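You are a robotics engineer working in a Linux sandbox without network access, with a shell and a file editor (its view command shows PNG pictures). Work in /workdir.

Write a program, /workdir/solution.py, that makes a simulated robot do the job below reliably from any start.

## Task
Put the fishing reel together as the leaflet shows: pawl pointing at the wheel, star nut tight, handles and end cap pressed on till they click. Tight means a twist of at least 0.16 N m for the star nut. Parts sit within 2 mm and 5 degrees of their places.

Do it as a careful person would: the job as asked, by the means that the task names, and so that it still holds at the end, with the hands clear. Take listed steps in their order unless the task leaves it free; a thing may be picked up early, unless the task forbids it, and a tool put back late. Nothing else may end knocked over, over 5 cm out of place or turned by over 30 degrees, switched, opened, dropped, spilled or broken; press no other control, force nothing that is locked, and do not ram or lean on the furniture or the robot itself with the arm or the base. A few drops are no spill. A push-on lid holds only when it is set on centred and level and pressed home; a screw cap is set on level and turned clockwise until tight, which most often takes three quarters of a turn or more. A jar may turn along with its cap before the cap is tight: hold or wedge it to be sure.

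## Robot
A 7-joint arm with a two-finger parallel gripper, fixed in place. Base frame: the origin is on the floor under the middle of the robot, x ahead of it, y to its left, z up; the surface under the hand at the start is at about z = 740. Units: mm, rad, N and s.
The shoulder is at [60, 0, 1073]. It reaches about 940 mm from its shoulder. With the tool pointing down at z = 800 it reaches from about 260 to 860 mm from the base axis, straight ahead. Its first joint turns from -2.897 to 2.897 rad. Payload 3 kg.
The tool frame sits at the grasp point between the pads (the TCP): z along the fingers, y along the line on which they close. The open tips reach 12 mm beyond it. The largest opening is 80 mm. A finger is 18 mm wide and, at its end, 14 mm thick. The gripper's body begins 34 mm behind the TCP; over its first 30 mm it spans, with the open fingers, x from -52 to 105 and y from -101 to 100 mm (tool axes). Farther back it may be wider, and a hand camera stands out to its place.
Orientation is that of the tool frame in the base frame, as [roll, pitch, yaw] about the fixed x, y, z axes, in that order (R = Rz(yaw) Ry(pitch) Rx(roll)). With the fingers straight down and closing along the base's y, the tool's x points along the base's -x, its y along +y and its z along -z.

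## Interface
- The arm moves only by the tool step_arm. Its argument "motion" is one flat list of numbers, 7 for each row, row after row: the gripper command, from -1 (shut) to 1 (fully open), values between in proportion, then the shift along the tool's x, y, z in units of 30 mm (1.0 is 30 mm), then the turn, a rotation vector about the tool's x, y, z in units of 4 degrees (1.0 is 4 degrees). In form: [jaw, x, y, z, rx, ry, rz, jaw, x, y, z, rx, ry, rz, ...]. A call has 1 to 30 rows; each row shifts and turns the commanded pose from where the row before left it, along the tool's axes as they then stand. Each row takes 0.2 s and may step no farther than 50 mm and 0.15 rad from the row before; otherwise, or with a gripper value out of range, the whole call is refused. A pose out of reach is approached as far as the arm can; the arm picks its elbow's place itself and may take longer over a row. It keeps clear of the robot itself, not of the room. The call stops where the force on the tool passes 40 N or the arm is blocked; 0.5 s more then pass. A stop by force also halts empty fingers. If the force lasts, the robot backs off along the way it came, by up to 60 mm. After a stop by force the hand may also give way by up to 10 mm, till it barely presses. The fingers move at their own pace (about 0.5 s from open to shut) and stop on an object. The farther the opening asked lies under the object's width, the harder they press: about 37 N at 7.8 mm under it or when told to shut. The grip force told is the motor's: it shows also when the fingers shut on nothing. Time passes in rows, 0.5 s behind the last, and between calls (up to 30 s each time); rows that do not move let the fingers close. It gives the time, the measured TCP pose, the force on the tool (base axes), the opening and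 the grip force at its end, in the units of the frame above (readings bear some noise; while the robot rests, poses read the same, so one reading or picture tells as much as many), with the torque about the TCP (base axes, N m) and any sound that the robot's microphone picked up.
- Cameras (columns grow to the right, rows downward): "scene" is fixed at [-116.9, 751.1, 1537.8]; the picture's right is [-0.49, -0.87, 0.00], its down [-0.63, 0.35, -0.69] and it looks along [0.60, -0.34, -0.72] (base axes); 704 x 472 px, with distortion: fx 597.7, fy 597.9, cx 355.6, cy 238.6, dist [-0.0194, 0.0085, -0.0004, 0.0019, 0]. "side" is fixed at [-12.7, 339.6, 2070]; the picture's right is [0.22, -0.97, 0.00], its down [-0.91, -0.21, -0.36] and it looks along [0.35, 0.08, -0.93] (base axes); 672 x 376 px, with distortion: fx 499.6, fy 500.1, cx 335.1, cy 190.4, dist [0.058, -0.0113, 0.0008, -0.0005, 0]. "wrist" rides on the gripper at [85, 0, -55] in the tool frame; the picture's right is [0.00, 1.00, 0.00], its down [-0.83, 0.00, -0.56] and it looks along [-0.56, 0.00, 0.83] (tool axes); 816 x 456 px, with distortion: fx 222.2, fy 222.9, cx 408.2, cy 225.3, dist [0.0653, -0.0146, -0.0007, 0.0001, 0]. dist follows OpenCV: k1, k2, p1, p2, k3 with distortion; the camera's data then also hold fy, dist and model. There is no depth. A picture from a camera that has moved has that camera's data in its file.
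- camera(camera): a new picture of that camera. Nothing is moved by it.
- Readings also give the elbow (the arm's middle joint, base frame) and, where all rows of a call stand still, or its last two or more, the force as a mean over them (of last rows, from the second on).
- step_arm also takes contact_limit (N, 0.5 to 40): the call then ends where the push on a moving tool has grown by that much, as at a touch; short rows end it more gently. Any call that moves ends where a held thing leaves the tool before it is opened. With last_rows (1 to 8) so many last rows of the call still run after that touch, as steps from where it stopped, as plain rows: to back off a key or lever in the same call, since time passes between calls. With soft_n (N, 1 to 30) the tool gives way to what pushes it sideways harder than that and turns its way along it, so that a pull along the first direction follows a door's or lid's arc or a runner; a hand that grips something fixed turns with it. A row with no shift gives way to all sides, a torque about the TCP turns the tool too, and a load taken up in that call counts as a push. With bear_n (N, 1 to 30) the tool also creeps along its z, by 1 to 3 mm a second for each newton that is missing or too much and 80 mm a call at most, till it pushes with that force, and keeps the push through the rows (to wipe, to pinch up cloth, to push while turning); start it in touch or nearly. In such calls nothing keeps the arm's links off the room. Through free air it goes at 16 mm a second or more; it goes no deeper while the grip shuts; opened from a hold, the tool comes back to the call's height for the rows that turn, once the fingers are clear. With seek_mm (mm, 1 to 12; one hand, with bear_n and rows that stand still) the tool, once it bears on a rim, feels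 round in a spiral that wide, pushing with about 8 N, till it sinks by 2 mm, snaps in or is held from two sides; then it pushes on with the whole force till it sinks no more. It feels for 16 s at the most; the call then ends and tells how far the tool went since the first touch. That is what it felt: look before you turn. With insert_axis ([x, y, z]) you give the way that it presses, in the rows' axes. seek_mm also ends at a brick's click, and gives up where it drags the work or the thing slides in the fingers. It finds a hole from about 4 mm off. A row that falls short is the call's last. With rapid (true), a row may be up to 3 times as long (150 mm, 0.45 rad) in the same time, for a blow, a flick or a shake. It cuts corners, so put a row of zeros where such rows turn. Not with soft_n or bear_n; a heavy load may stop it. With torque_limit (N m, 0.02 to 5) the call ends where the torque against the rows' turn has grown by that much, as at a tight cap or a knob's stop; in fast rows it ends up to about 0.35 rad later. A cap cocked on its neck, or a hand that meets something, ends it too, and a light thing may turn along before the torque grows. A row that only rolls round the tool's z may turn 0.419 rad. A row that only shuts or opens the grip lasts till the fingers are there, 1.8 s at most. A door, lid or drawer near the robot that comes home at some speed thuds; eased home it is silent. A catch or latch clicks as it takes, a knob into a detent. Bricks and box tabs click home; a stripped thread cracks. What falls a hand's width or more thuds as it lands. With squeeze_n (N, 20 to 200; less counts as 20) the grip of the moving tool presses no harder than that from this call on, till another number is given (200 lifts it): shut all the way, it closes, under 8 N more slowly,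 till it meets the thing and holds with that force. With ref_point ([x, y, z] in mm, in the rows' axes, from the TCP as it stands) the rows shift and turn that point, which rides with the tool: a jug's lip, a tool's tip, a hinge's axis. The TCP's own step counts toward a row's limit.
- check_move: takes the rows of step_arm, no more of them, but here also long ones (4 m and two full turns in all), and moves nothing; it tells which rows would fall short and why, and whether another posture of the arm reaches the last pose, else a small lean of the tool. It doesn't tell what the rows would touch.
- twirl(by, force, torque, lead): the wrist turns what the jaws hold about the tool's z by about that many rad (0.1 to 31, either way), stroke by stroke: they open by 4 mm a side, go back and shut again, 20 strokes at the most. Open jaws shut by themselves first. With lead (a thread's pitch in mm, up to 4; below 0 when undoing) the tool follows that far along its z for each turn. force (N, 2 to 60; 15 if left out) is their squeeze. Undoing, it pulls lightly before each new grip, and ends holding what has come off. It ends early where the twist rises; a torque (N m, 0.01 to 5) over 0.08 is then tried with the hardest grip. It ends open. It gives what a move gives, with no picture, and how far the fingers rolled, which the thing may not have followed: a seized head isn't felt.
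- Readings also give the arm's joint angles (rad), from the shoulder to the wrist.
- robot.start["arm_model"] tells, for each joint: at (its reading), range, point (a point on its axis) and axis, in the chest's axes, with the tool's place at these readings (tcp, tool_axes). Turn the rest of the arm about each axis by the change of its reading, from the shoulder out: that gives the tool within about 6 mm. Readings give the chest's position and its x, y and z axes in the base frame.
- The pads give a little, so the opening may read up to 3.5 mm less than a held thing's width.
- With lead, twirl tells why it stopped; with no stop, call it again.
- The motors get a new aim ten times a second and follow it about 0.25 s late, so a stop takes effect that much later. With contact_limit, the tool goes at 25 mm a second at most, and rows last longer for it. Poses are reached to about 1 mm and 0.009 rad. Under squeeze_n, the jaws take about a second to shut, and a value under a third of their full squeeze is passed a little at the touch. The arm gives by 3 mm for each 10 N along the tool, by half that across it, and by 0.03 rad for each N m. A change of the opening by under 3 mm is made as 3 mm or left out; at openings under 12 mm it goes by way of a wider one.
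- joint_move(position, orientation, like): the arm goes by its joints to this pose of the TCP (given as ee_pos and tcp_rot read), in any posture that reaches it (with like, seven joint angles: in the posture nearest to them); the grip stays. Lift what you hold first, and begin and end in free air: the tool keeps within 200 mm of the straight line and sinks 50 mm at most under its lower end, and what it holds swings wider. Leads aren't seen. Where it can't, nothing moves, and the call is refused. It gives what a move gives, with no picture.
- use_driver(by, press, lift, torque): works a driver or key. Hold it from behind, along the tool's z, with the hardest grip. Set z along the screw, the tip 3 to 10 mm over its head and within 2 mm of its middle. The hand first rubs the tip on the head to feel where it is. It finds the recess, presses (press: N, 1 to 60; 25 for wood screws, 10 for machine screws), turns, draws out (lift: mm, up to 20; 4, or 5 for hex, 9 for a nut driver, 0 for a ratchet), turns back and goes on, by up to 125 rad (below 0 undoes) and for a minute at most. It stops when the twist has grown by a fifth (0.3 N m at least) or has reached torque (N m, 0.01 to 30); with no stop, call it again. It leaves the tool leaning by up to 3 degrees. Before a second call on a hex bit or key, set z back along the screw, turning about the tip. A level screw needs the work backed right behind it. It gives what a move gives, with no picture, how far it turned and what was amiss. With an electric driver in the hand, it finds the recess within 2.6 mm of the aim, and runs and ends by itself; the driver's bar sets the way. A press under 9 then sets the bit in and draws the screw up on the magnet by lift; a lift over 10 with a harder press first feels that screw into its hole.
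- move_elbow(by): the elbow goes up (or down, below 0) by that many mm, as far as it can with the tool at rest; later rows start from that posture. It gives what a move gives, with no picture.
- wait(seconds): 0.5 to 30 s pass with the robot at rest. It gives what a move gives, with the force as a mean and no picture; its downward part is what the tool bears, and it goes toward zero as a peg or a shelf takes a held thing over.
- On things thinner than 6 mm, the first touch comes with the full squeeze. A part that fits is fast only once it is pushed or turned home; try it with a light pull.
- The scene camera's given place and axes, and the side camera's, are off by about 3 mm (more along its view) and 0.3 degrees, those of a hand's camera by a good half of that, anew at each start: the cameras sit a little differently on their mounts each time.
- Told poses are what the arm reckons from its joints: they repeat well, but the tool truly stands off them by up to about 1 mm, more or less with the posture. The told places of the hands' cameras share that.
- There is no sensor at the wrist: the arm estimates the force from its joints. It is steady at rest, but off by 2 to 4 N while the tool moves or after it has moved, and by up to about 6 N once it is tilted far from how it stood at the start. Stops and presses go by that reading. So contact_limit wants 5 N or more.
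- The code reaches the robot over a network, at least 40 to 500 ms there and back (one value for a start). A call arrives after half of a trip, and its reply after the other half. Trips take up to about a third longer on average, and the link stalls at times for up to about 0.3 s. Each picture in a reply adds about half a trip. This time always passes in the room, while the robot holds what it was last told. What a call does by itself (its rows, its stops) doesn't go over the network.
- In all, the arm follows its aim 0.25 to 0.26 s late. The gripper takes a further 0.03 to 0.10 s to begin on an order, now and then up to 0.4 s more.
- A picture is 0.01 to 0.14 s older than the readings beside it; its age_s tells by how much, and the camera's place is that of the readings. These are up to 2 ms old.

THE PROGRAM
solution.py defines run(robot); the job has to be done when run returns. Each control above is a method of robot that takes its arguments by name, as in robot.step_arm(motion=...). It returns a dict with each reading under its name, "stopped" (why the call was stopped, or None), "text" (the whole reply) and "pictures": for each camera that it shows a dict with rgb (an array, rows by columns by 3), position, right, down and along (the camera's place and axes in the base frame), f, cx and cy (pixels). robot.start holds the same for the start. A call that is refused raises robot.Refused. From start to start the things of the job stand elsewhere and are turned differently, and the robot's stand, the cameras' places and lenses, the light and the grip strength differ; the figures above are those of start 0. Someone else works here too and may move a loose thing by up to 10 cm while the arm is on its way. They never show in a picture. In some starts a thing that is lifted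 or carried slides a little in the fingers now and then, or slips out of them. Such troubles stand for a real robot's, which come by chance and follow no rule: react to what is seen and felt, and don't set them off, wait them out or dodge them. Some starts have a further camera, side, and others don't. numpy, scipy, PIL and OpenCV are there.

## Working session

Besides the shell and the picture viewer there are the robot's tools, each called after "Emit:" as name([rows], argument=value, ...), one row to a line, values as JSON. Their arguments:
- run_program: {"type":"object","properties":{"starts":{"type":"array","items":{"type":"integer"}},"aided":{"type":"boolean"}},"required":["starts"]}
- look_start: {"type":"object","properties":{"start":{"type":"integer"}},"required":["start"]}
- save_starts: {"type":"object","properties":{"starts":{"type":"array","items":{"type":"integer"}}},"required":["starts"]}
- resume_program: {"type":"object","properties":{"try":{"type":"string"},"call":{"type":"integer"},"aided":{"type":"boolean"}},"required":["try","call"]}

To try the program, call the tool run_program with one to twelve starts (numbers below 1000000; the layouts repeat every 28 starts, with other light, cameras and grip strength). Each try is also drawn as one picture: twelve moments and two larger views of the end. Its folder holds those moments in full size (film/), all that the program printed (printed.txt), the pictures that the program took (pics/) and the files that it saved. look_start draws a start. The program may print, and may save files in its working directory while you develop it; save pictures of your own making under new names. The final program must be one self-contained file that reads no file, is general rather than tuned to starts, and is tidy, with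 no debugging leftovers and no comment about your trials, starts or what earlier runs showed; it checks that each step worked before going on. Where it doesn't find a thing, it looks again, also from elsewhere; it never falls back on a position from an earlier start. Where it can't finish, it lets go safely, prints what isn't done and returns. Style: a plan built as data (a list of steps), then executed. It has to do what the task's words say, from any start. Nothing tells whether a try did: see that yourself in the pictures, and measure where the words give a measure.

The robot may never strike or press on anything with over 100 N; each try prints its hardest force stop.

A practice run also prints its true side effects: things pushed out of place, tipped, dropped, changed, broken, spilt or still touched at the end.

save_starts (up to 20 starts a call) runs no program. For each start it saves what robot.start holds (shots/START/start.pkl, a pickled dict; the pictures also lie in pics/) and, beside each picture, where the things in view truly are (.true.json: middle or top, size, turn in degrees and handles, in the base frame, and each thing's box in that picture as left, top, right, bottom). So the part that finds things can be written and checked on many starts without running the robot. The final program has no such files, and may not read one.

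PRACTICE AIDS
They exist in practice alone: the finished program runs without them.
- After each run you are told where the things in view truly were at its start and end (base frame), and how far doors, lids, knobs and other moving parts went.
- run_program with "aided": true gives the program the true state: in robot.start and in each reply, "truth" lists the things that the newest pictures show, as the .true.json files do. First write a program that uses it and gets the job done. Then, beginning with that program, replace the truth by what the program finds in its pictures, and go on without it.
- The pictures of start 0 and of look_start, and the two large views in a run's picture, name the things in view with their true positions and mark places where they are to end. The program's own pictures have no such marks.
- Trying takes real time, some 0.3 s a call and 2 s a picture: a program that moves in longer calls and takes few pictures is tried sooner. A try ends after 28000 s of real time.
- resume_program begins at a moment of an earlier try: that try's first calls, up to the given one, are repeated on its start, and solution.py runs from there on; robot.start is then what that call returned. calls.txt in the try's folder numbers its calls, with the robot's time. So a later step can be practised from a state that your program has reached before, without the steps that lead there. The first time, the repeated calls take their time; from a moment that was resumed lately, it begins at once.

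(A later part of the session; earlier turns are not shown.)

```bash
cd /workdir && cat src/c_vision.py src/d_arm.py
```

```text
# ---------------------------------------------------------------- pictures

NO_SHIFT = np.zeros((1, 3))
LIKELY, SURE = 0.3, 0.45


class View:
    """A picture with its camera, and the things that are known to stand in its way."""

    def __init__(self, picture, screens=(), shift=(0, 0, 0), table_tone=(0, 0, 0)):
        self.axes = np.array([picture['right'], picture['down'], picture['along']], float)
        self.eye = np.array(picture['position'], float) + np.dot(shift, self.axes)
        self.focal = np.array([picture['f'], picture.get('fy', picture['f'])])
        self.middle = np.array([picture['cx'], picture['cy']])
        self.distortion = picture.get('dist', [0] * 5)
        self.screens = list(screens)
        image = cv2.GaussianBlur(np.asarray(picture['rgb'], np.float32), (0, 0), 0.6)
        self.size = np.array(image.shape[1::-1])
        across, down = (cv2.Scharr(image, cv2.CV_32F, *way) / 32 for way in ((1, 0), (0, 1)))
        self.slopes = np.dstack([(a * b).mean(2) for a, b in ((across, across), (across, down), (down, down))])
        self.light = cv2.GaussianBlur(image.mean(2), (0, 0), 2.5) + 40
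        red, green, blue = np.moveaxis(np.log(image + 8), 2, 0)
        self.tones = np.dstack([red - green, blue - green, green])
        self.table_tone = np.array(table_tone, float)

    def project(self, points):
        local = (points - self.eye) @ self.axes.T
        depth = np.maximum(local[..., 2], 1e-3)
        x, y = np.clip(local[..., 0] / depth, -2, 2), np.clip(local[..., 1] / depth, -2, 2)
        k1, k2, p1, p2, k3 = self.distortion
        r2 = np.minimum(x * x + y * y, 5.0)
        scale = 1 + r2 * (k1 + r2 * (k2 + r2 * k3))
        bent = np.stack([x * scale + 2 * p1 * x * y + p2 * (r2 + 2 * x * x),
                         y * scale + p1 * (r2 + 2 * y * y) + 2 * p2 * x * y], -1)
        return bent * self.focal + self.middle

    def sees(self, points, screens=()):
        pixels = self.project(points)
        seen = ((pixels > 3) & (pixels < self.size - 4)).all(1) & ((points - self.eye) @ self.axes[2] > 10)
        for thing in (*self.screens, *screens):
            seen[seen] = thing.shape.entry(thing.pose, self.eye, points[seen]) >= 1
        return seen

    @staticmethod
    def sample(image, pixels):
        """Reads an image at a 2-D array of pixel positions."""
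        return cv2.remap(image, pixels.astype(np.float32), None, cv2.INTER_LINEAR, borderMode=cv2.BORDER_REPLICATE)

    def find_table_tone(self):
        """The colour of the blue-green table top, to which all other colours are referred."""
        tones = self.tones[::4, ::4].reshape(-1, 3)
        cloth = tones[(tones[:, 0] < -0.2) & (np.abs(tones[:, 1]) < 0.2)]
        return np.median(cloth if len(cloth) > 100 else tones, axis=0)

    def likeness(self, colour, points):
        """From 0 to 1: how like the colour the picture is at a 2-D array of points."""
        means, spread = colour
        tones = self.sample(self.tones, self.project(points)) - self.table_tone
        return np.exp(-0.5 * np.min([(((tones - mean) / spread) ** 2).sum(-1) for mean in np.atleast_2d(means)], axis=0))

    def contrast(self, pixels, normals):
        """The strength of edges across the normals, in grey values per pixel, and the same from 0 to 1."""
        xx, xy, yy = np.moveaxis(self.sample(self.slopes, pixels), -1, 0)
        nx, ny = normals[..., 0], normals[..., 1]
        power = np.maximum(xx * nx * nx + 2 * xy * nx * ny + yy * ny * ny, 0)
        strength = np.sqrt(power)
        aligned = power / (xx + yy + 1e-6)
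        return strength, aligned ** 2 * strength / (strength + 0.03 * self.sample(self.light, pixels))

    def trace(self, thing, screens=()):
        """The thing's visible edge points: in the room, in the picture, their normals there, and px per mm."""
        points, tangents = thing.shape.edges(thing.pose, self.eye)
        seen = self.sees(points, (thing, *screens))
        points, tangents = points[seen], tangents[seen]
        pixels = self.project(points)
        motion = np.stack([self.project(points + 0.1 * axis) - pixels for axis in np.eye(3)], -1) / 0.1
        along = unit(np.einsum('nij,nj->ni', motion, tangents))
        return points, pixels, np.c_[-along[:, 1], along[:, 0]], motion


def search(shape, poses, shifts, views, screens=()):
    """Tries every pose with every shift and gives the thing whose edges lie best in the views."""
    best_score, best_pose = -1.0, poses[0]
    for pose in poses:
        total, count = np.zeros(len(shifts)), 8.0
        for view in views:
            points, pixels, normals, motion = view.trace(Thing(shape, pose), screens)
            if len(points):
                total += view.contrast(pixels + np.einsum('nij,sj->sni', motion, shifts), normals)[1].sum(1)
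                count += len(points)
        if total.max() / count > best_score:
            best_score, best_pose = total.max() / count, frame(shifts[total.argmax()]) @ pose
    return Thing(shape, best_pose)


def nearest_edges(view, pixels, normals, reach):
    """For each point, how far along its normal the likeliest edge lies (px), and how clear that edge is."""
    steps = np.arange(-reach - 0.5, reach + 0.6, 0.25)
    strength, clearness = view.contrast(pixels[:, None] + steps[:, None] * normals[:, None], normals[:, None])
    strength = cv2.GaussianBlur(strength, (7, 1), 1.5)
    before, here, after = strength[:, :-2], strength[:, 1:-1], strength[:, 2:]
    merit = clearness[:, 1:-1] * ((here > before) & (here >= after))
    rows = np.arange(len(pixels))
    best = (merit * np.sqrt(here) * np.exp(-(steps[1:-1] / reach) ** 2)).argmax(1)
    a, b, c = before[rows, best], here[rows, best], after[rows, best]
    return steps[best + 1] + 0.125 * np.clip((c - a) / (2 * b - a - c + 1e-6), -1, 1), merit[rows, best]


def fit(thing, views, slack, screens=(), axes=np.eye(3), reaches=(3, 3, 2, 1.5, 1.25, 1.25)):
    """Moves the thing onto its edges in the views. slack tells how far it may be off along and about
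    the axes. Gives the fitted thing and the share of its edges that were found."""
    scale = np.r_[slack[:3], np.radians(slack[3:])]
    state, pose, support = np.zeros(6), thing.pose, 0.0
    for reach in reaches:
        matrix, pull, found, count = np.eye(6), -state, 0.0, 8.0
        for view in views:
            points, pixels, normals, motion = view.trace(Thing(thing.shape, pose), screens)
            if len(points):
                offsets, clearness = nearest_edges(view, pixels, normals, reach)
                rates = np.einsum('ni,nij->nj', normals, motion)
                rates = np.c_[rates @ axes, np.cross(points - pose[:3, 3], rates) @ axes] * scale
                weights = 3 * clearness ** 2 / (1 + (offsets / (0.35 * reach)) ** 2)
                matrix += rates.T @ (rates * weights[:, None])
                pull = pull + rates.T @ (weights * offsets)
                found += ((clearness > 0.35) & (np.abs(offsets) < 0.8)).sum()
                count += len(points)
        state = state + np.linalg.solve(matrix, pull)
        pose = thing.pose.copy()
        pose[:3, 3] += axes @ (state * scale)[:3]
        pose[:3, :3] = Rotation.from_rotvec(axes @ (state * scale)[3:]).as_matrix() @ pose[:3, :3]
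        support = found / count
    return Thing(thing.shape, pose), support


def colour_match(thing, views, screens=()):
    """From 0 to 1: how well the thing's worst-matching colour agrees with the views."""
    matches = []
    for colour, points, _ in thing.shape.paints:
        points = apply(thing.pose, points)
        seen = [(view, points[view.sees(points, screens)]) for view in views]
        values = [view.likeness(colour, spots[None])[0] for view, spots in seen if len(spots)]
        matches.append(np.concatenate(values).mean() if values else 0.0)
    return min(matches)


def ground_height(spots, things):
    """The height of whatever is uppermost at the spots."""
    floor = level(spots, TABLE_TOP)
    depth = np.ones(len(floor))
    for thing in things:
        near = np.linalg.norm(spots - thing.place[:2], axis=1) < np.linalg.norm(thing.shape.skin, axis=1).max()
        entry = thing.shape.entry(thing.pose, floor[near] + 300 * UP, floor[near], shrink=0)
        depth[near] = np.minimum(depth[near], entry)
    return TABLE_TOP + 300 * (1 - depth)


class Chart:
    """The table seen from above, put together from several views."""
    CELL = 2.5

    def __init__(self, views, middle, extent, supports=(), screens=()):
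        self.views, self.screens = views, (*supports, *screens)
        self.grid = lattice(-extent, extent, -extent, extent, self.CELL) + middle[:2]
        spots, size = self.grid.reshape(-1, 2), self.grid.shape[:2]
        self.ground = maximum_filter(ground_height(spots, supports).reshape(size), 5)
        coarse = np.dstack([self.grid, self.ground + 12])[::2, ::2]
        masks = [view.sees(coarse.reshape(-1, 3), self.screens).reshape(coarse.shape[:2]) for view in views]
        self.masks = [cv2.resize(mask.astype(np.float32), size[::-1]) for mask in masks]
        cloth = cv2.morphologyEx((self.likeness(TABLE, 0) > 0.4).astype(np.uint8), cv2.MORPH_OPEN, np.ones((9, 9)))
        hull = cv2.convexHull(cv2.findNonZero(cloth if cloth.any() else cloth + 1))
        self.on_table = cv2.fillConvexPoly(np.zeros(size, np.uint8), hull, 1)
        self.table_outline = self.grid[hull[:, 0, 1], hull[:, 0, 0]].astype(np.float32)

    def likeness(self, colour, height):
        points = np.dstack([self.grid, self.ground + height])
        total = sum(view.likeness(colour, points) * mask for view, mask in zip(self.views, self.masks))
        return (total / np.maximum(sum(self.masks), 1)).astype(np.float32)

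    def response(self, image, inside, outside):
        """At every cell, the image's mean over the offsets inside less its mean over those outside."""
        reach = int(np.abs(np.r_[inside, outside]).max() / self.CELL) + 2
        kernel = np.zeros((2 * reach + 1,) * 2, np.float32)
        for offsets, sign in ((inside, 1), (outside, -1)):
            np.add.at(kernel, tuple((offsets / self.CELL + reach).round().astype(int).T), sign / max(len(offsets), 1))
        return cv2.filter2D(image, -1, kernel, borderType=cv2.BORDER_CONSTANT)

    def peaks(self, kind, poses, count):
        """Where the kind's colours show best in one of these poses."""
        images = [self.likeness(colour, apply(poses[0], inside)[:, 2].mean()) for colour, inside, _ in kind.shape.paints]
        best, choice = np.zeros(self.ground.shape), np.zeros(self.ground.shape, int)
        for index, pose in enumerate(poses):
            turn = frame(yaw=heading(pose[:3, 1]) - 90)
            score = np.prod([np.maximum(self.response(image, apply(pose, inside)[:, :2], apply(turn, level(outside, 0))[:, :2]), 0)
                             for image, (_, inside, outside) in zip(images, kind.shape.paints)], axis=0) * self.on_table
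            choice[score > best] = index
            best = np.maximum(best, score)
        best **= 1 / len(images)
        cells = np.argwhere((best == maximum_filter(best, 9)) & (best > 0.1))
        cells = sorted(map(tuple, cells), key=lambda cell: -best[cell])[:count]
        return [(best[cell], frame((*self.grid[cell], self.ground[cell])), poses[choice[cell]]) for cell in cells]

    def find(self, kind, count=3, stances=None):
        """The likeliest sightings of a kind of thing, as (score, thing), best first."""
        found = []
        shifts = level(lattice(-7.5, 7.5, -7.5, 7.5, 1.5).reshape(-1, 2), 0)
        for poses in stances or kind.stances(6 if kind.period == 180 or kind is BASE else 15):
            for strength, spot, stance in self.peaks(kind, poses, count + 1):
                nearby = poses if kind in PARTS else [frame(yaw=turn) @ stance for turn in np.arange(-4.5, 5, 1.5)]
                thing = search(kind.shape, [spot @ pose for pose in nearby], shifts, self.views, self.screens)
                thing, support = fit(thing, self.views, (3, 3, kind in PARTS, 0, 0, 5), self.screens)
                found.append((np.sqrt(strength * support), thing))
        best = []
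        for score, thing in sorted(found, key=lambda sighting: -sighting[0]):
            if all(np.linalg.norm(kind.middle(thing) - kind.middle(other)) > 18 for _, other in best):
                best.append((score, thing))
        return best[:count]


# ---------------------------------------------------------------- the arm

LIGHT_TOUCH, FIRM_PUSH = 6.0, 34.0


def between(start, goal, stride, turn):
    """Tool poses in even steps from start, which is left out, to goal."""
    change = goal - start
    count = int(max(np.linalg.norm(change[:3]) / stride, np.abs(change[3:]).max() / turn)) + 1
    return [start + change * step / count for step in range(1, count + 1)]


def lifted(pose, by):
    return pose + [0, 0, by, 0, 0]


def tool_pose(point, spot, yaw, tilt):
    """The tool's pose that brings a point, given in the tool's axes, to a spot in the room."""
    return np.r_[spot - apply(tool_frame([0, 0, 0, yaw, tilt]), point), yaw, tilt]


class Arm:
    """Moves the tool, always from its measured pose. load is the held thing, in the tool's axes."""
    YAW_RANGE = (-108, 198)
    FULL_STRETCH = 700.0

    def __init__(self, robot):
        self.robot, self.reading = robot, robot.start
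        self.shoulder = np.add(robot.start['chest position'], robot.start['arm_model']['point'][0])
        self.opening, self.load, self.snapped = 80.0, None, False

    @property
    def place(self):
        return np.array(self.reading['ee_pos'], float)

    @property
    def tool(self):
        tool = frame(self.place)
        tool[:3, :3] = Rotation.from_euler('xyz', self.reading['tcp_rot']).as_matrix()
        return tool

    @property
    def pose(self):
        """The yaw counts whole turns, as the last joint does."""
        tool = self.tool
        rough_yaw = heading(self.place) - np.degrees(self.reading['joint angles'][6])
        yaw = rough_yaw + wrap(heading(tool[:3, 1]) - 90 - rough_yaw)
        return np.r_[self.place, yaw, heading([-tool[2, 2], tool[:3, 2] @ towards_yaw(yaw)])]

    @property
    def width(self):
        return self.reading['gripper_width']

    @property
    def force(self):
        return np.array(self.reading.get('mean force', self.reading['contact_force']), float)

    @property
    def held(self):
        return Thing(self.load.shape, self.tool @ self.load.pose)

    @property
    def kind(self):
        return next(kind for kind in PARTS if kind.shape is self.load.shape)

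    def stretch(self, pose):
        """How far the wrist is from the shoulder in this pose."""
        tool = tool_frame(pose)
        hand = apply(tool, [0, 0, -207]) - self.shoulder
        return np.hypot(hand @ tool[:3, 2], np.linalg.norm(np.cross(hand, tool[:3, 2])) - 88)

    def yaws_at(self, spot, yaws):
        """Those of the yaws, give or take whole turns, that the last joint allows over a spot."""
        least, most = heading(spot) + np.array(self.YAW_RANGE)
        return [yaw for yaw in least + (np.asarray(yaws) - least) % 360 if yaw <= most]

    def rows(self, frames, stride=45.0, turn=8.0):
        rows, last = [], self.tool
        for goal in frames:
            shift = goal[:3, 3] - last[:3, 3]
            spin = Rotation.from_matrix(last[:3, :3].T @ goal[:3, :3]).as_rotvec()
            count = int(max(np.linalg.norm(shift) / stride, np.degrees(np.linalg.norm(spin)) / turn)) + 1
            for done in np.arange(count) / count:
                axes = last[:3, :3] @ Rotation.from_rotvec(spin * done).as_matrix()
                rows.append([self.opening / 40 - 1, *(shift @ axes / count / 30), *(np.degrees(spin) / count / 4)])
            last = goal
        return rows

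    def frames(self, poses):
        corners = [self.pose, *poses]
        return [tool_frame(pose) for start, goal in zip(corners, poses) for pose in between(start, goal, 1000, 31)]

    def take_in(self, reading):
        """Notes a reply; tells whether the call ran to its end."""
        self.reading = reading
        self.snapped |= any(line.startswith('heard') and ('snap' in line or 'click' in line)
                            for line in reading['text'].splitlines())
        if self.load and self.width < 6:
            slip, self.load = Slip(self.kind, self.held.place), None
            raise slip
        return not reading['stopped'] and 'out of reach' not in reading['text']

    def send(self, rows, **options):
        return all(self.take_in(self.robot.step_arm(motion=np.ravel(rows[at:at + 30]).tolist(), **options))
                   for at in range(0, len(rows), 30))

    def can_follow(self, poses):
        rows = self.rows(self.frames(poses), 1000, 45)
        return len(rows) <= 30 and 'every row is in reach' in self.robot.check_move(motion=np.ravel(rows).tolist())['text']

    def follow(self, poses, stride=45.0):
        if not self.send(self.rows(self.frames(poses), stride)):
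            raise Setback('the arm was stopped on its way')

    def shift(self, by, stride=20.0, **options):
        return self.send(self.rows([frame(by) @ self.tool], stride), **options)

    def settle(self, pose, within=0.4):
        """Goes straight to a pose nearby, and takes up what the joints' friction leaves."""
        for _ in range(6):
            miss = pose - self.pose
            if np.hypot(*miss[:2]) < within and abs(miss[2]) < 0.8 and np.abs(miss[3:]).max() < 0.8:
                break
            self.follow([self.pose + miss * (1.0 if np.abs(miss).max() > 2 else 0.7)], stride=15)

    def seek(self):
        """From a touch, feels round for a hole and sinks into it with a light push."""
        self.send(self.rows([self.tool]) * 3, bear_n=LIGHT_TOUCH, seek_mm=4, insert_axis=(-UP @ self.tool[:3, :3]).tolist())

    def draw(self, way):
        """Moves sideways with a light push downward."""
        self.send(self.rows([frame(way) @ self.tool], 3), bear_n=LIGHT_TOUCH, insert_axis=(-UP @ self.tool[:3, :3]).tolist())

    def grip(self, opening):
        self.opening, self.load = min(opening, 80.0), None
        return self.send(self.rows([self.tool]))

    def twirl(self, **options):
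        self.take_in(self.robot.twirl(**options))
        self.opening = self.width
        return self.reading['stopped'] or ''

    def picture(self):
        return self.robot.camera(camera='wrist')['pictures']['wrist']
```

```bash
cd /workdir && cat src/e_bench.py src/f_moves.py
```

```text
# ---------------------------------------------------------------- the bench

class Bench:
    """What is known to be on the table. The poses of the mounted parts are in the base's axes."""

    def __init__(self):
        self.base = self.rack = self.leaflet = self.table_outline = None
        self.loose = {kind: [] for kind in PARTS}
        self.mounted, self.home, self.fallen = {}, [], set()

    def on_reel(self, step):
        return Thing(step.part.shape, self.base.pose @ self.mounted[step])

    def mount(self, step, thing):
        self.mounted[step] = np.linalg.inv(self.base.pose) @ thing.pose

    def unmount(self, step):
        self.mounted.pop(step, None)
        self.home = [other for other in self.home if other is not step]

    def seated(self, step):
        """Notes that the step's part is home."""
        yaw = self.on_reel(step).yaw
        if step.facing is not None:
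            yaw -= step.part.period * round(self.turn_of(step, 360) / step.part.period)
        self.mount(step, Thing(step.part.shape, frame(self.seat(step), yaw)))
        self.home += [step] * (step not in self.home)

    def turn_of(self, step, period):
        """How far the step's part is turned from the way that it is to face."""
        return wrap(self.on_reel(step).yaw - self.base.yaw - step.facing, period)

    @property
    def spool_step(self):
        return next((step for step in self.home if step.part is SPOOL), None)

    def fixed(self, but=None):
        return [self.base, self.rack, self.leaflet, *(self.on_reel(step) for step in self.mounted if step is not but)]

    def things(self, but=None):
        loose = [thing for things in self.loose.values() for thing in things if thing is not but]
        return self.fixed(but) + loose

    def cloud(self, but=None):
        return np.concatenate([apply(thing.pose, thing.shape.skin) for thing in self.things(but)])

    def note(self, kind, thing):
        """A loose part has been measured: it takes the place of all that was sighted there."""
        for other, things in self.loose.items():
            things[:] = [old for old in things if np.linalg.norm(other.middle(old) - kind.middle(thing)) > 16]
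        self.loose[kind].insert(0, thing)

    def dropped(self, kind, place):
        """A part has fallen from a place: it is sought under there first, and may have landed on its side."""
        self.fallen.add(kind)
        self.loose[kind].insert(0, Thing(kind.shape, frame((*place[:2], ground_height(place[None, :2], self.fixed())[0]))))

    def is_free(self, kind, thing):
        """Whether a sighting can be of a loose part rather than of one on the reel."""
        return all(np.linalg.norm((kind.middle(thing) - self.on_reel(step).place)[:2]) > 16 for step in self.mounted)

    def post(self, step):
        """The top of the spindle or pin that the step's part goes on."""
        if step.post in HANDLE_PINS:
            return apply(self.on_reel(self.spool_step).pose, HANDLE_PINS[step.post])
        return apply(self.base.pose, SPINDLE_TOP if step.post == 'spindle' else PAWL_PIN)

    def seat(self, step):
        """Where the foot of the step's part belongs."""
        return np.r_[self.post(step)[:2], TABLE_TOP + step.seat]

    def ridges(self):
        return [self.rack.pose @ frame((0, y, RIDGE_TOP)) for y in RIDGES]

    def rests(self, kind, spot):
        """The ways in which a part near a spot may rest, as (height of the ground, poses that look alike)."""
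        heights = np.unique(ground_height(spot[:2] + np.r_[circle(5, 6), circle(11, 12), circle(17, 18)], self.fixed()).round(1))
        propped = [(height, kind.leanings()) for height in heights[:-1] if kind.width > 2 * kind.height]
        return [(height, poses) for height in heights for poses in kind.stances(15, kind in self.fallen)] + propped

    def bears(self, kind, thing):
        """Whether a part in this pose neither cuts into what is under it nor would fall."""
        points = apply(thing.pose, np.r_[kind.shape.skin, level(circle(kind.width / 2 - 1, 40), 0)])
        gaps = points[:, 2] - ground_height(points[:, :2], self.fixed())
        feet = (points[gaps < 2.5, :2] - kind.middle(thing)[:2]).astype(np.float32)
        return np.percentile(gaps, 8) > -2.5 and len(feet) > 0 and cv2.pointPolygonTest(cv2.convexHull(feet), (0, 0), True) > -5

    def clearance(self, pose, opening, cloud, load=None, floor=-np.inf):
        """The gap between the hand, with its load, and the table's things; the fingers may come down to floor."""
        tool, hand = tool_frame(pose), hand_shape(round(opening))
        gap = min(BODY.gap(tool, cloud), hand.gap(tool, cloud[cloud[:, 2] > floor]),
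                  apply(tool, BODY.skin)[:, 2].min() - TABLE_TOP)
        if floor < TABLE_TOP:
            gap = min(gap, apply(tool, hand.skin)[:, 2].min() - TABLE_TOP)
        if load:
            gap = min(gap, load.shape.gap(tool @ load.pose, cloud), apply(tool @ load.pose, load.shape.skin)[:, 2].min() - TABLE_TOP)
        return gap

    def hides(self, pose, spot):
        """Whether a spot is out of the camera's sight from this pose of the tool."""
        eye = apply(tool_frame(pose), CAMERA)
        return any(thing.shape.entry(thing.pose, eye, spot[None])[0] < 1 for thing in self.fixed())

    def room(self, spots, but=None):
        """How far each spot is from the table's edge and from its things, the high ones counting as nearer."""
        cloud = self.cloud(but)
        return np.array([min(np.min(np.linalg.norm(cloud[:, :2] - spot[:2], axis=1) - np.minimum(cloud[:, 2] - TABLE_TOP, 50)),
                             cv2.pointPolygonTest(self.table_outline, tuple(spot[:2]), True)) for spot in spots])

    def free_spots(self, near):
        """Spots on the table with room for the hand all round, the nearest first."""
        spots = lattice(-700, 700, -700, 700, 25).reshape(-1, 2)
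        spots = spots[np.abs(np.linalg.norm(spots, axis=1) - 520) < 130]
        cost = np.linalg.norm(spots - near[:2], axis=1) - 10 * np.minimum(self.room(spots), 70)
        return level(spots[np.argsort(cost)], TABLE_TOP)


# ---------------------------------------------------------------- seeing

class Eye:
    """Finds and measures things with the hand's camera."""

    def __init__(self, arm, bench):
        self.arm, self.bench = arm, bench
        self.shift, self.table_tone, self.base_fits = np.zeros(3), np.zeros(3), 0

    def look(self):
        hand = Thing(hand_shape(round(self.arm.width)), self.arm.tool)
        return View(self.arm.picture(), [hand], self.shift, self.table_tone)

    def calibrate(self):
        """Finds where the camera truly sits from the open fingers in its picture."""
        view, tool = View(self.arm.picture()), self.arm.tool
        shifts = np.array(list(itertools.product(np.arange(-5.6, 5.7, 0.7), repeat=3)))
        pads, support = fit(search(pad_shape(self.arm.width), [tool], shifts, [view]), [view], (5, 5, 5, 0, 0, 0))
        if support < 0.5:
            raise Setback('the fingers are not seen')
        self.shift, self.table_tone = view.axes @ (tool[:3, 3] - pads.place), view.find_table_tone()

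    def find_fixtures(self, views, middle):
        """Finds the base, the rack and the leaflet behind them; tells whether all were seen."""
        bench, chart = self.bench, Chart(views, middle, 600)
        bases, racks = ([thing for score, thing in chart.find(kind, 1) if score > LIKELY] for kind in (BASE, RACK))
        if not (bases and racks):
            return False
        facing = [[frame(yaw=bases[0].yaw + turn) for turn in range(-30, 31, 5)]]
        for _, leaflet in chart.find(LEAFLET, 4, facing):
            if 100 < apply(np.linalg.inv(bases[0].pose), leaflet.place)[0] < 330:
                sideways = np.outer(np.arange(-80, 81, 1.5), leaflet.pose[:3, 1])
                bench.leaflet = fit(search(LEAFLET.shape, [leaflet.pose], sideways, views), views, (3, 3, 0, 0, 0, 1))[0]
                bench.base, bench.rack, bench.table_outline = bases[0], racks[0], chart.table_outline
                return True
        return False

    def chart(self, views, middle, extent):
        base, rack, leaflet, *mounted = self.bench.fixed()
        return Chart(views, middle, extent, [base, rack, *mounted], [leaflet])

    def refit(self, thing, view, screens):
        """A thing that stands level, measured anew; None where it is not seen."""
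        shifts = level(lattice(-3, 3, -3, 3, 0.75).reshape(-1, 2), 0)
        thing = search(thing.shape, [thing.pose], shifts, [view], screens)
        thing, support = fit(thing, [view], (1.5, 1.5, 0, 0, 0, 1.5), screens)
        return thing if support > 0.3 else None

    def refit_reel(self, view, hiding=()):
        """Measures the base anew. One view tells little of the distance, so that is averaged over all."""
        bench = self.bench
        base = self.refit(bench.base, view, [*bench.fixed()[1:], *hiding])
        ahead = towards_yaw(self.arm.pose[3])
        if base:
            self.base_fits += 1
            farther = (base.place - bench.base.place) @ ahead
            bench.base = Thing(base.shape, frame(-ahead * farther * (1 - 1 / self.base_fits)) @ base.pose)
        if bench.spool_step and self.arm.pose[4] < 30:
            self.refit_spool(view, hiding, ahead)

    def refit_spool(self, view, hiding, ahead):
        """Measures the spool's turn by its pins and the handles that are home on them."""
        bench, spool = self.bench, self.bench.on_reel(self.bench.spool_step)
        handles = [step for step in bench.home if step.post in HANDLE_PINS]
        screens = [*hiding, *(bench.on_reel(step) for step in bench.mounted if step not in (*handles, bench.spool_step))]
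        marks, shifts = marks_shape(*(step.post for step in handles)), np.outer(np.arange(-3, 3.1, 1), ahead)
        for reach, least in ((4, 0.45), (88, 0.5)):
            turned = [spool.pose @ frame(yaw=turn) for turn in np.arange(-reach, reach + 1)]
            found, support = fit(search(marks, turned, shifts, [view], screens), [view], (0.5, 0.5, 0, 0, 0, 2), screens)
            if support > least:
                bench.mount(bench.spool_step, Thing(spool.shape, frame(spool.place, found.yaw)))
                for step in handles:
                    bench.seated(step)
                return

    def measure(self, kind, spot, view):
        """The part that rests near a spot, as (score, thing)."""
        screens, best = self.bench.fixed(), (0.0, None)
        wide, narrow = (level(lattice(-reach, reach, -reach, reach, 1).reshape(-1, 2), 0) for reach in (12, 1))
        for height, poses in self.bench.rests(kind, spot):
            thing = search(kind.shape, [frame((*spot[:2], height)) @ pose for pose in poses], wide, [view], screens)
            middle, lean = kind.middle(thing), lean_of(thing.pose)
            turns = kind.yaws(3) if lean < 5 else range(-9, 10, 3)
            thing = search(kind.shape, [frame(middle, turn) @ frame(-middle) @ thing.pose for turn in turns], narrow, [view], screens)
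            rocking = 2.5 if 5 < lean < 60 else 0.1
            thing, support = fit(thing, [view], (2, 2, 0.03, rocking, rocking, 5), screens)
            sight, afloat = thing.place - view.eye, apply(thing.pose, kind.shape.skin)[:, 2].min() - height
            thing.pose[:3, 3] -= sight * afloat / sight[2]
            score = support * min(1.0, colour_match(thing, [view], screens) / 0.35)
            if score > best[0] and self.bench.bears(kind, thing):
                best = score, thing
        return best

    def locate(self, kind, guess):
        """A part of this kind at the guess or else not far from it; None if there is none."""
        bench, view, spot = self.bench, self.look(), kind.middle(guess)
        if np.linalg.norm(spot - bench.rack.place) < 120:
            bench.rack = self.refit(bench.rack, view, bench.things(bench.rack)[2:]) or bench.rack
        score, thing = self.measure(kind, spot, view)
        if score < SURE:
            for _, other in self.chart([view], spot, 150).find(kind, 2):
                if bench.is_free(kind, other):
                    score, thing = max((score, thing), self.measure(kind, kind.middle(other), view), key=lambda pair: pair[0])
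        return thing if score > 0.38 else None

    def measure_load(self, view):
        """Measures how the held part lies between the fingers: much as it was, unless it has plainly slid or swung.
        Tells whether it was seen."""
        tool, held, kind = self.arm.tool, self.arm.held, self.arm.kind
        axes = np.c_[unit(tool[:3, 0] * [1, 1, 0]), tool[:3, 1], UP]
        thing = search(kind.shape, [held.pose], np.outer(np.arange(-3, 3.1, 0.5), UP), [view])
        thing, support = fit(thing, [view], (0.3, 0.3, 2, 0, 1, 2), (), axes)
        middle = frame(kind.middle(held), self.arm.pose[3])
        swung = [middle @ frame(pitch=pitch) @ np.linalg.inv(middle) @ held.pose for pitch in range(-40, 41, 4)]
        slid = search(kind.shape, swung, lattice(-6, 6, -9, 4.5, 0.75).reshape(-1, 2) @ axes.T[::2], [view])
        slid, slid_support = fit(slid, [view], (1, 0.3, 1, 0, 3, 2), (), axes)
        if slid_support > support + 0.2:
            thing, support = slid, slid_support
        if support > 0.25:
            self.arm.load = Thing(kind.shape, np.linalg.inv(tool) @ thing.pose)
        return support > 0.25

    def inspect(self, step, view):
        """The step's part as it sits on its post; None if it is not there."""
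        bench, kind = self.bench, step.part
        self.refit_reel(view)
        bench.unmount(step)
        seat, screens = bench.seat(step), bench.fixed()
        heights = np.arange(0, bench.post(step)[2] - seat[2] + 3, 6)
        shifts = lattice(-2, 2, -3, 3, 0.5).reshape(-1, 2) @ [view.axes[0], UP]
        poses = [frame(seat + UP * height, yaw) for height in heights for yaw in kind.yaws(3)]
        thing, support = fit(search(kind.shape, poses, shifts, [view], screens), [view], (0.2, 0.2, 2, 1, 1, 5), screens)
        if support * min(1.0, colour_match(thing, [view], screens) / 0.35) < LIKELY:
            return None
        bench.mount(step, thing)
        return thing

# ---------------------------------------------------------------- planning moves

HOVER = 55.0        # the height over a grasp from which the part is measured
PLAY = 11.0         # how much wider than a part the fingers open
ASTRIDE = 15.0      # the opening with which the fingertips pass down the spindle
PALM_ROOM = 31.0    # how far the grasp point may go below the spindle's top


class Planner:
    """Chooses poses and ways for the hand that are in reach and clear of the things."""

    def __init__(self, arm, bench):
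        self.arm, self.bench = arm, bench

    def route(self, goal):
        """Up, across at the lowest clear height, and down; None if there is no such way."""
        arm, start, cloud = self.arm, self.arm.pose, self.bench.cloud()
        for height in np.arange(max(start[2], goal[2]), TABLE_TOP + 420, 20):
            first, last = lifted(start, height - start[2]), lifted(goal, height - goal[2])
            for detour in (0, 120):
                via = (first + last) / 2 - np.r_[detour * towards_yaw(heading(first + last)), 0, 0]
                path = [first, *between(first, via, 18, 7), *between(via, last, 18, 7)]
                if all(arm.stretch(pose) < arm.FULL_STRETCH + 8 and self.bench.clearance(pose, arm.opening, cloud, arm.load) > 12
                       for pose in path):
                    return [first, first, via, last, last, goal]
        return None

    def travel(self, goal):
        route = self.route(goal)
        if route is None:
            raise Setback('there is no clear way')
        self.arm.follow(route)

    def strain(self, pose):
        """The cost of an arm that is nearly stretched out or much folded."""
        stretch = self.arm.stretch(pose)
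        return np.inf if stretch > self.arm.FULL_STRETCH else max(0, stretch - 645) / 15 + max(0, 440 - stretch) / 25

    def effort(self, pose):
        change = np.abs(pose - self.arm.pose)
        return self.strain(pose) + abs(pose[3] - heading(pose)) / 90 + change[3] / 120 + change[4] / 40

    def choose(self, options, rate):
        """The best pose in reach, or None. options: (cost, pose); rate gives a pose's further cost and its last form."""
        rated = []
        for cost, pose in sorted(((cost + self.effort(pose), pose) for cost, pose in options), key=lambda option: option[0]):
            if cost == np.inf or (len(rated) > 20 and cost > min(total for total, _ in rated) + 2):
                break
            further, pose = rate(pose)
            if further < np.inf:
                rated.append((cost + further, pose))
        for _, pose in sorted(rated, key=lambda option: option[0])[:12]:
            route = self.route(lifted(pose, HOVER))
            if route and self.arm.can_follow([*route, pose]):
                return pose
        return None

    @staticmethod
    def tightness(gap):
        return max(0, 12 - gap) / 2.5 if gap > 1.5 else np.inf

    def roomiest(self, options, opening, cloud, floor):
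        return self.choose(options, lambda pose: (self.tightness(self.bench.clearance(pose, opening, cloud, floor=floor)), pose))

    def grasp(self, kind, thing, for_mounting):
        """The tool's pose for taking a part: so that it can be mounted, or else just so that it can be shifted."""
        bench, axis, lean = self.bench, thing.pose[:3, 2], lean_of(thing.pose)
        spot, opening = apply(thing.pose, UP * kind.hold), kind.width + PLAY
        if lean > 60 and not kind.can_lie:
            return None
        if lean > 8:
            yaws = heading(axis) + np.array([0, 180])
        else:
            yaws = thing.yaw + np.arange(0, 360, kind.grip_period if for_mounting else min(kind.grip_period, 180))
        options = []
        for yaw in self.arm.yaws_at(spot, yaws):
            along = lean * np.cos(np.radians(yaw - heading(axis)))
            least, best, most = kind.tilts if for_mounting else (along - 36, along, along + 32)
            options += [(abs(tilt - best) / 10, np.r_[spot, yaw, tilt - along])
                        for tilt in {best, *np.arange(most, least - 1, -4)} if -50 < tilt - along < 40]
        others, cloud = bench.things(thing), bench.cloud(thing)
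        tip = level(lattice(-11, 11, kind.width / 2 - 2, opening / 2 + 16, 2.75).reshape(-1, 2), 12)
        core = apply(thing.pose, np.outer(np.arange(0.125, kind.height, 0.25), UP))

        def rate(pose):
            tips = apply(tool_frame(pose), np.r_[tip, tip * [1, -1, 1]])
            rise = max(0, np.max(ground_height(tips[:, :2], others) + 1.5 - tips[:, 2]))
            pose = lifted(pose, rise)
            gripped = apply(np.linalg.inv(tool_frame(pose)), core)
            overlap = 0.25 * np.sum((np.abs(gripped[:, 0]) < 9) & (gripped[:, 2] < 12))
            if overlap < 2:
                return np.inf, pose
            gap = bench.clearance(pose, opening, cloud, floor=kind.middle(thing)[2] + 2)
            hidden = bench.hides(lifted(pose, HOVER), core[-1])
            return rise / 3 + max(0, 6 - overlap) / 1.5 + 3 * hidden + self.tightness(gap), pose
        return self.choose(options, rate)

    def upright_tilt(self):
        axis = self.arm.load.pose[:3, 2]
        return heading([-axis[2], -axis[0]])

    def holding_at(self, foot, yaw):
        """The tool's pose that holds the load upright with its foot at a spot."""
        return tool_pose(self.arm.load.place, foot, yaw, self.upright_tilt())

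    def load_yaw(self):
        """The upright load's yaw less the tool's."""
        return heading((tool_frame(self.holding_at(np.zeros(3), 0)) @ self.arm.load.pose)[:, 0])

    def lowest(self, step, pose):
        """A pose over the step's post, raised to where the palm keeps off the spindle's top."""
        return lifted(pose, max(0, self.bench.post(step)[2] - PALM_ROOM - pose[2])) if step.post == 'spindle' else pose

    def mounting(self, step):
        """The tool's pose at the end of setting the load on its post."""
        bench, cloud, seat = self.bench, self.bench.cloud(), self.bench.seat(step)
        yaws = np.arange(0, 360, 10)
        if step.facing is not None:
            yaws = bench.base.yaw + step.facing - self.load_yaw() + np.arange(0, 360, step.part.period)
        options = [(0, self.lowest(step, self.holding_at(seat, yaw))) for yaw in self.arm.yaws_at(seat, yaws)]
        return self.roomiest(options, step.part.width + PLAY, cloud, seat[2] + 6)

    def tips_at(self, spot, tilts):
        """The ways of putting the fingertips' lowest edge on a spot."""
        return [(abs(tilt) / 8, tool_pose([9 * np.sign(tilt), 0, 12], spot, yaw, tilt))
                for tilt in tilts for yaw in self.arm.yaws_at(spot, np.arange(0, 360, 10))]

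    def pressing(self, step, height):
        """The tool's pose with the fingertips at this height on the axis of the step's post."""
        options = self.tips_at(np.r_[self.bench.post(step)[:2], height], (0, 28, -47))
        return self.roomiest(options, self.arm.opening, self.bench.cloud(step), height + 0.5)

    def viewing(self, spot):
        """A pose of the tool from which a spot is seen from close by."""
        bench, cloud = self.bench, self.bench.cloud()
        options = [(height / 40 + abs(tilt) / 15, np.r_[spot + UP * height, yaw, tilt]) for height in (45, 75, 110, 150)
                   for tilt in (0, -25) for yaw in self.arm.yaws_at(spot, np.arange(0, 360, 30))]
        return self.choose(options, lambda pose: (
            8 * bench.hides(pose, spot + 5 * towards_yaw(pose[3] + 180)) + self.tightness(bench.clearance(pose, self.arm.opening, cloud) - 8), pose))

    def dragging(self, kind, thing):
        """The shut fingertips' pose on top of a hemmed-in part, and the way along which it is drawn into the open."""
        bench, cloud = self.bench, self.bench.cloud(thing)
        top = np.r_[kind.middle(thing)[:2], apply(thing.pose, kind.shape.skin)[:, 2].max()]
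        beside = cloud[cloud[:, 2] > apply(thing.pose, kind.shape.skin)[:, 2].min() + 3]
        least = min(2, kind.shape.gap(thing.pose, beside) - 0.5)
        ways = np.array([length * towards_yaw(yaw) for yaw in range(0, 360, 15) for length in (30, 60) if all(
            kind.shape.gap(frame(gone * towards_yaw(yaw)) @ thing.pose, beside) > least for gone in range(5, length + 1, 5))])
        for way in ways[np.argsort(-bench.room(top + ways, thing))][:6] if len(ways) else ():
            swept = np.concatenate([cloud - way * share for share in (0, 0.33, 0.67, 1)])
            pose = self.roomiest(self.tips_at(top, range(-35, 22, 7)), 0, swept, top[2] - 1)
            if pose is not None and self.arm.stretch(pose + np.r_[way, 0, 0]) < self.arm.FULL_STRETCH:
                return pose, way
        return None

    def toppling(self, kind, thing):
        """The shut fingertips' pose on the upper edge of a part that stands on its side, and the way that pulls it over."""
        bench, cloud = self.bench, self.bench.cloud(thing)
        top = np.r_[kind.middle(thing)[:2], apply(thing.pose, kind.shape.skin)[:, 2].max()]
        sides = np.outer((1, -1), unit(thing.pose[:3, 2] * [1, 1, 0]))
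        for side in sides[np.argsort(-bench.room(top + 25 * sides, thing))]:
            edge, way = top + side * (kind.height / 2 - 3), side * (kind.height / 2 + 0.6 * kind.width)
            options = [(abs(tilt) / 8, tool_pose([9 * sign, 0, 12], edge, yaw, tilt * sign)) for sign in (1, -1) for tilt in (8, 18, 28)
                       for yaw in self.arm.yaws_at(edge, heading(side * sign) + np.arange(-15, 16, 15))]
            pose = self.roomiest(options, 0, np.r_[cloud, cloud - way], top[2] - 5)
            if pose is not None:
                return pose, way
        return None

    def parking(self):
        """The tool's pose that lays the load on a free spot, turned so that it is easy to take again."""
        arm, bench, kind, cloud = self.arm, self.bench, self.arm.kind, self.bench.cloud()
        tilt = self.upright_tilt()
        on_side = kind.can_lie and abs(tilt) > 40
        tilt = np.clip(tilt - 90 * np.sign(tilt) * on_side, -45, 30)
        tool = tool_frame([0, 0, 0, 0, tilt])
        laid = tool @ arm.load.pose
        depth = -min(apply(laid, kind.shape.skin)[:, 2].min(), apply(tool, hand_shape(round(arm.width)).skin)[:, 2].min())
        pointing = heading(laid[:, 2] if on_side else laid[:, 0])

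        def rate(pose):
            again = np.r_[pose[:3], pose[3] + pointing, kind.tilts[1] - 90 * on_side] if on_side or kind is PAWL else pose
            if len(arm.yaws_at(pose, [again[3] - 10, again[3] + 10])) < 2:
                return np.inf, pose
            gap = min(bench.clearance(each, kind.width + PLAY, cloud, floor=TABLE_TOP + 1) for each in (pose, again))
            return self.tightness(gap) + 2 * self.strain(again), pose
        return self.choose([(rank / 4, np.r_[spot + UP * depth, yaw, tilt]) for rank, spot in enumerate(bench.free_spots(arm.place)[:30:2])
                            for yaw in arm.yaws_at(spot, range(0, 360, 30))], rate)
```

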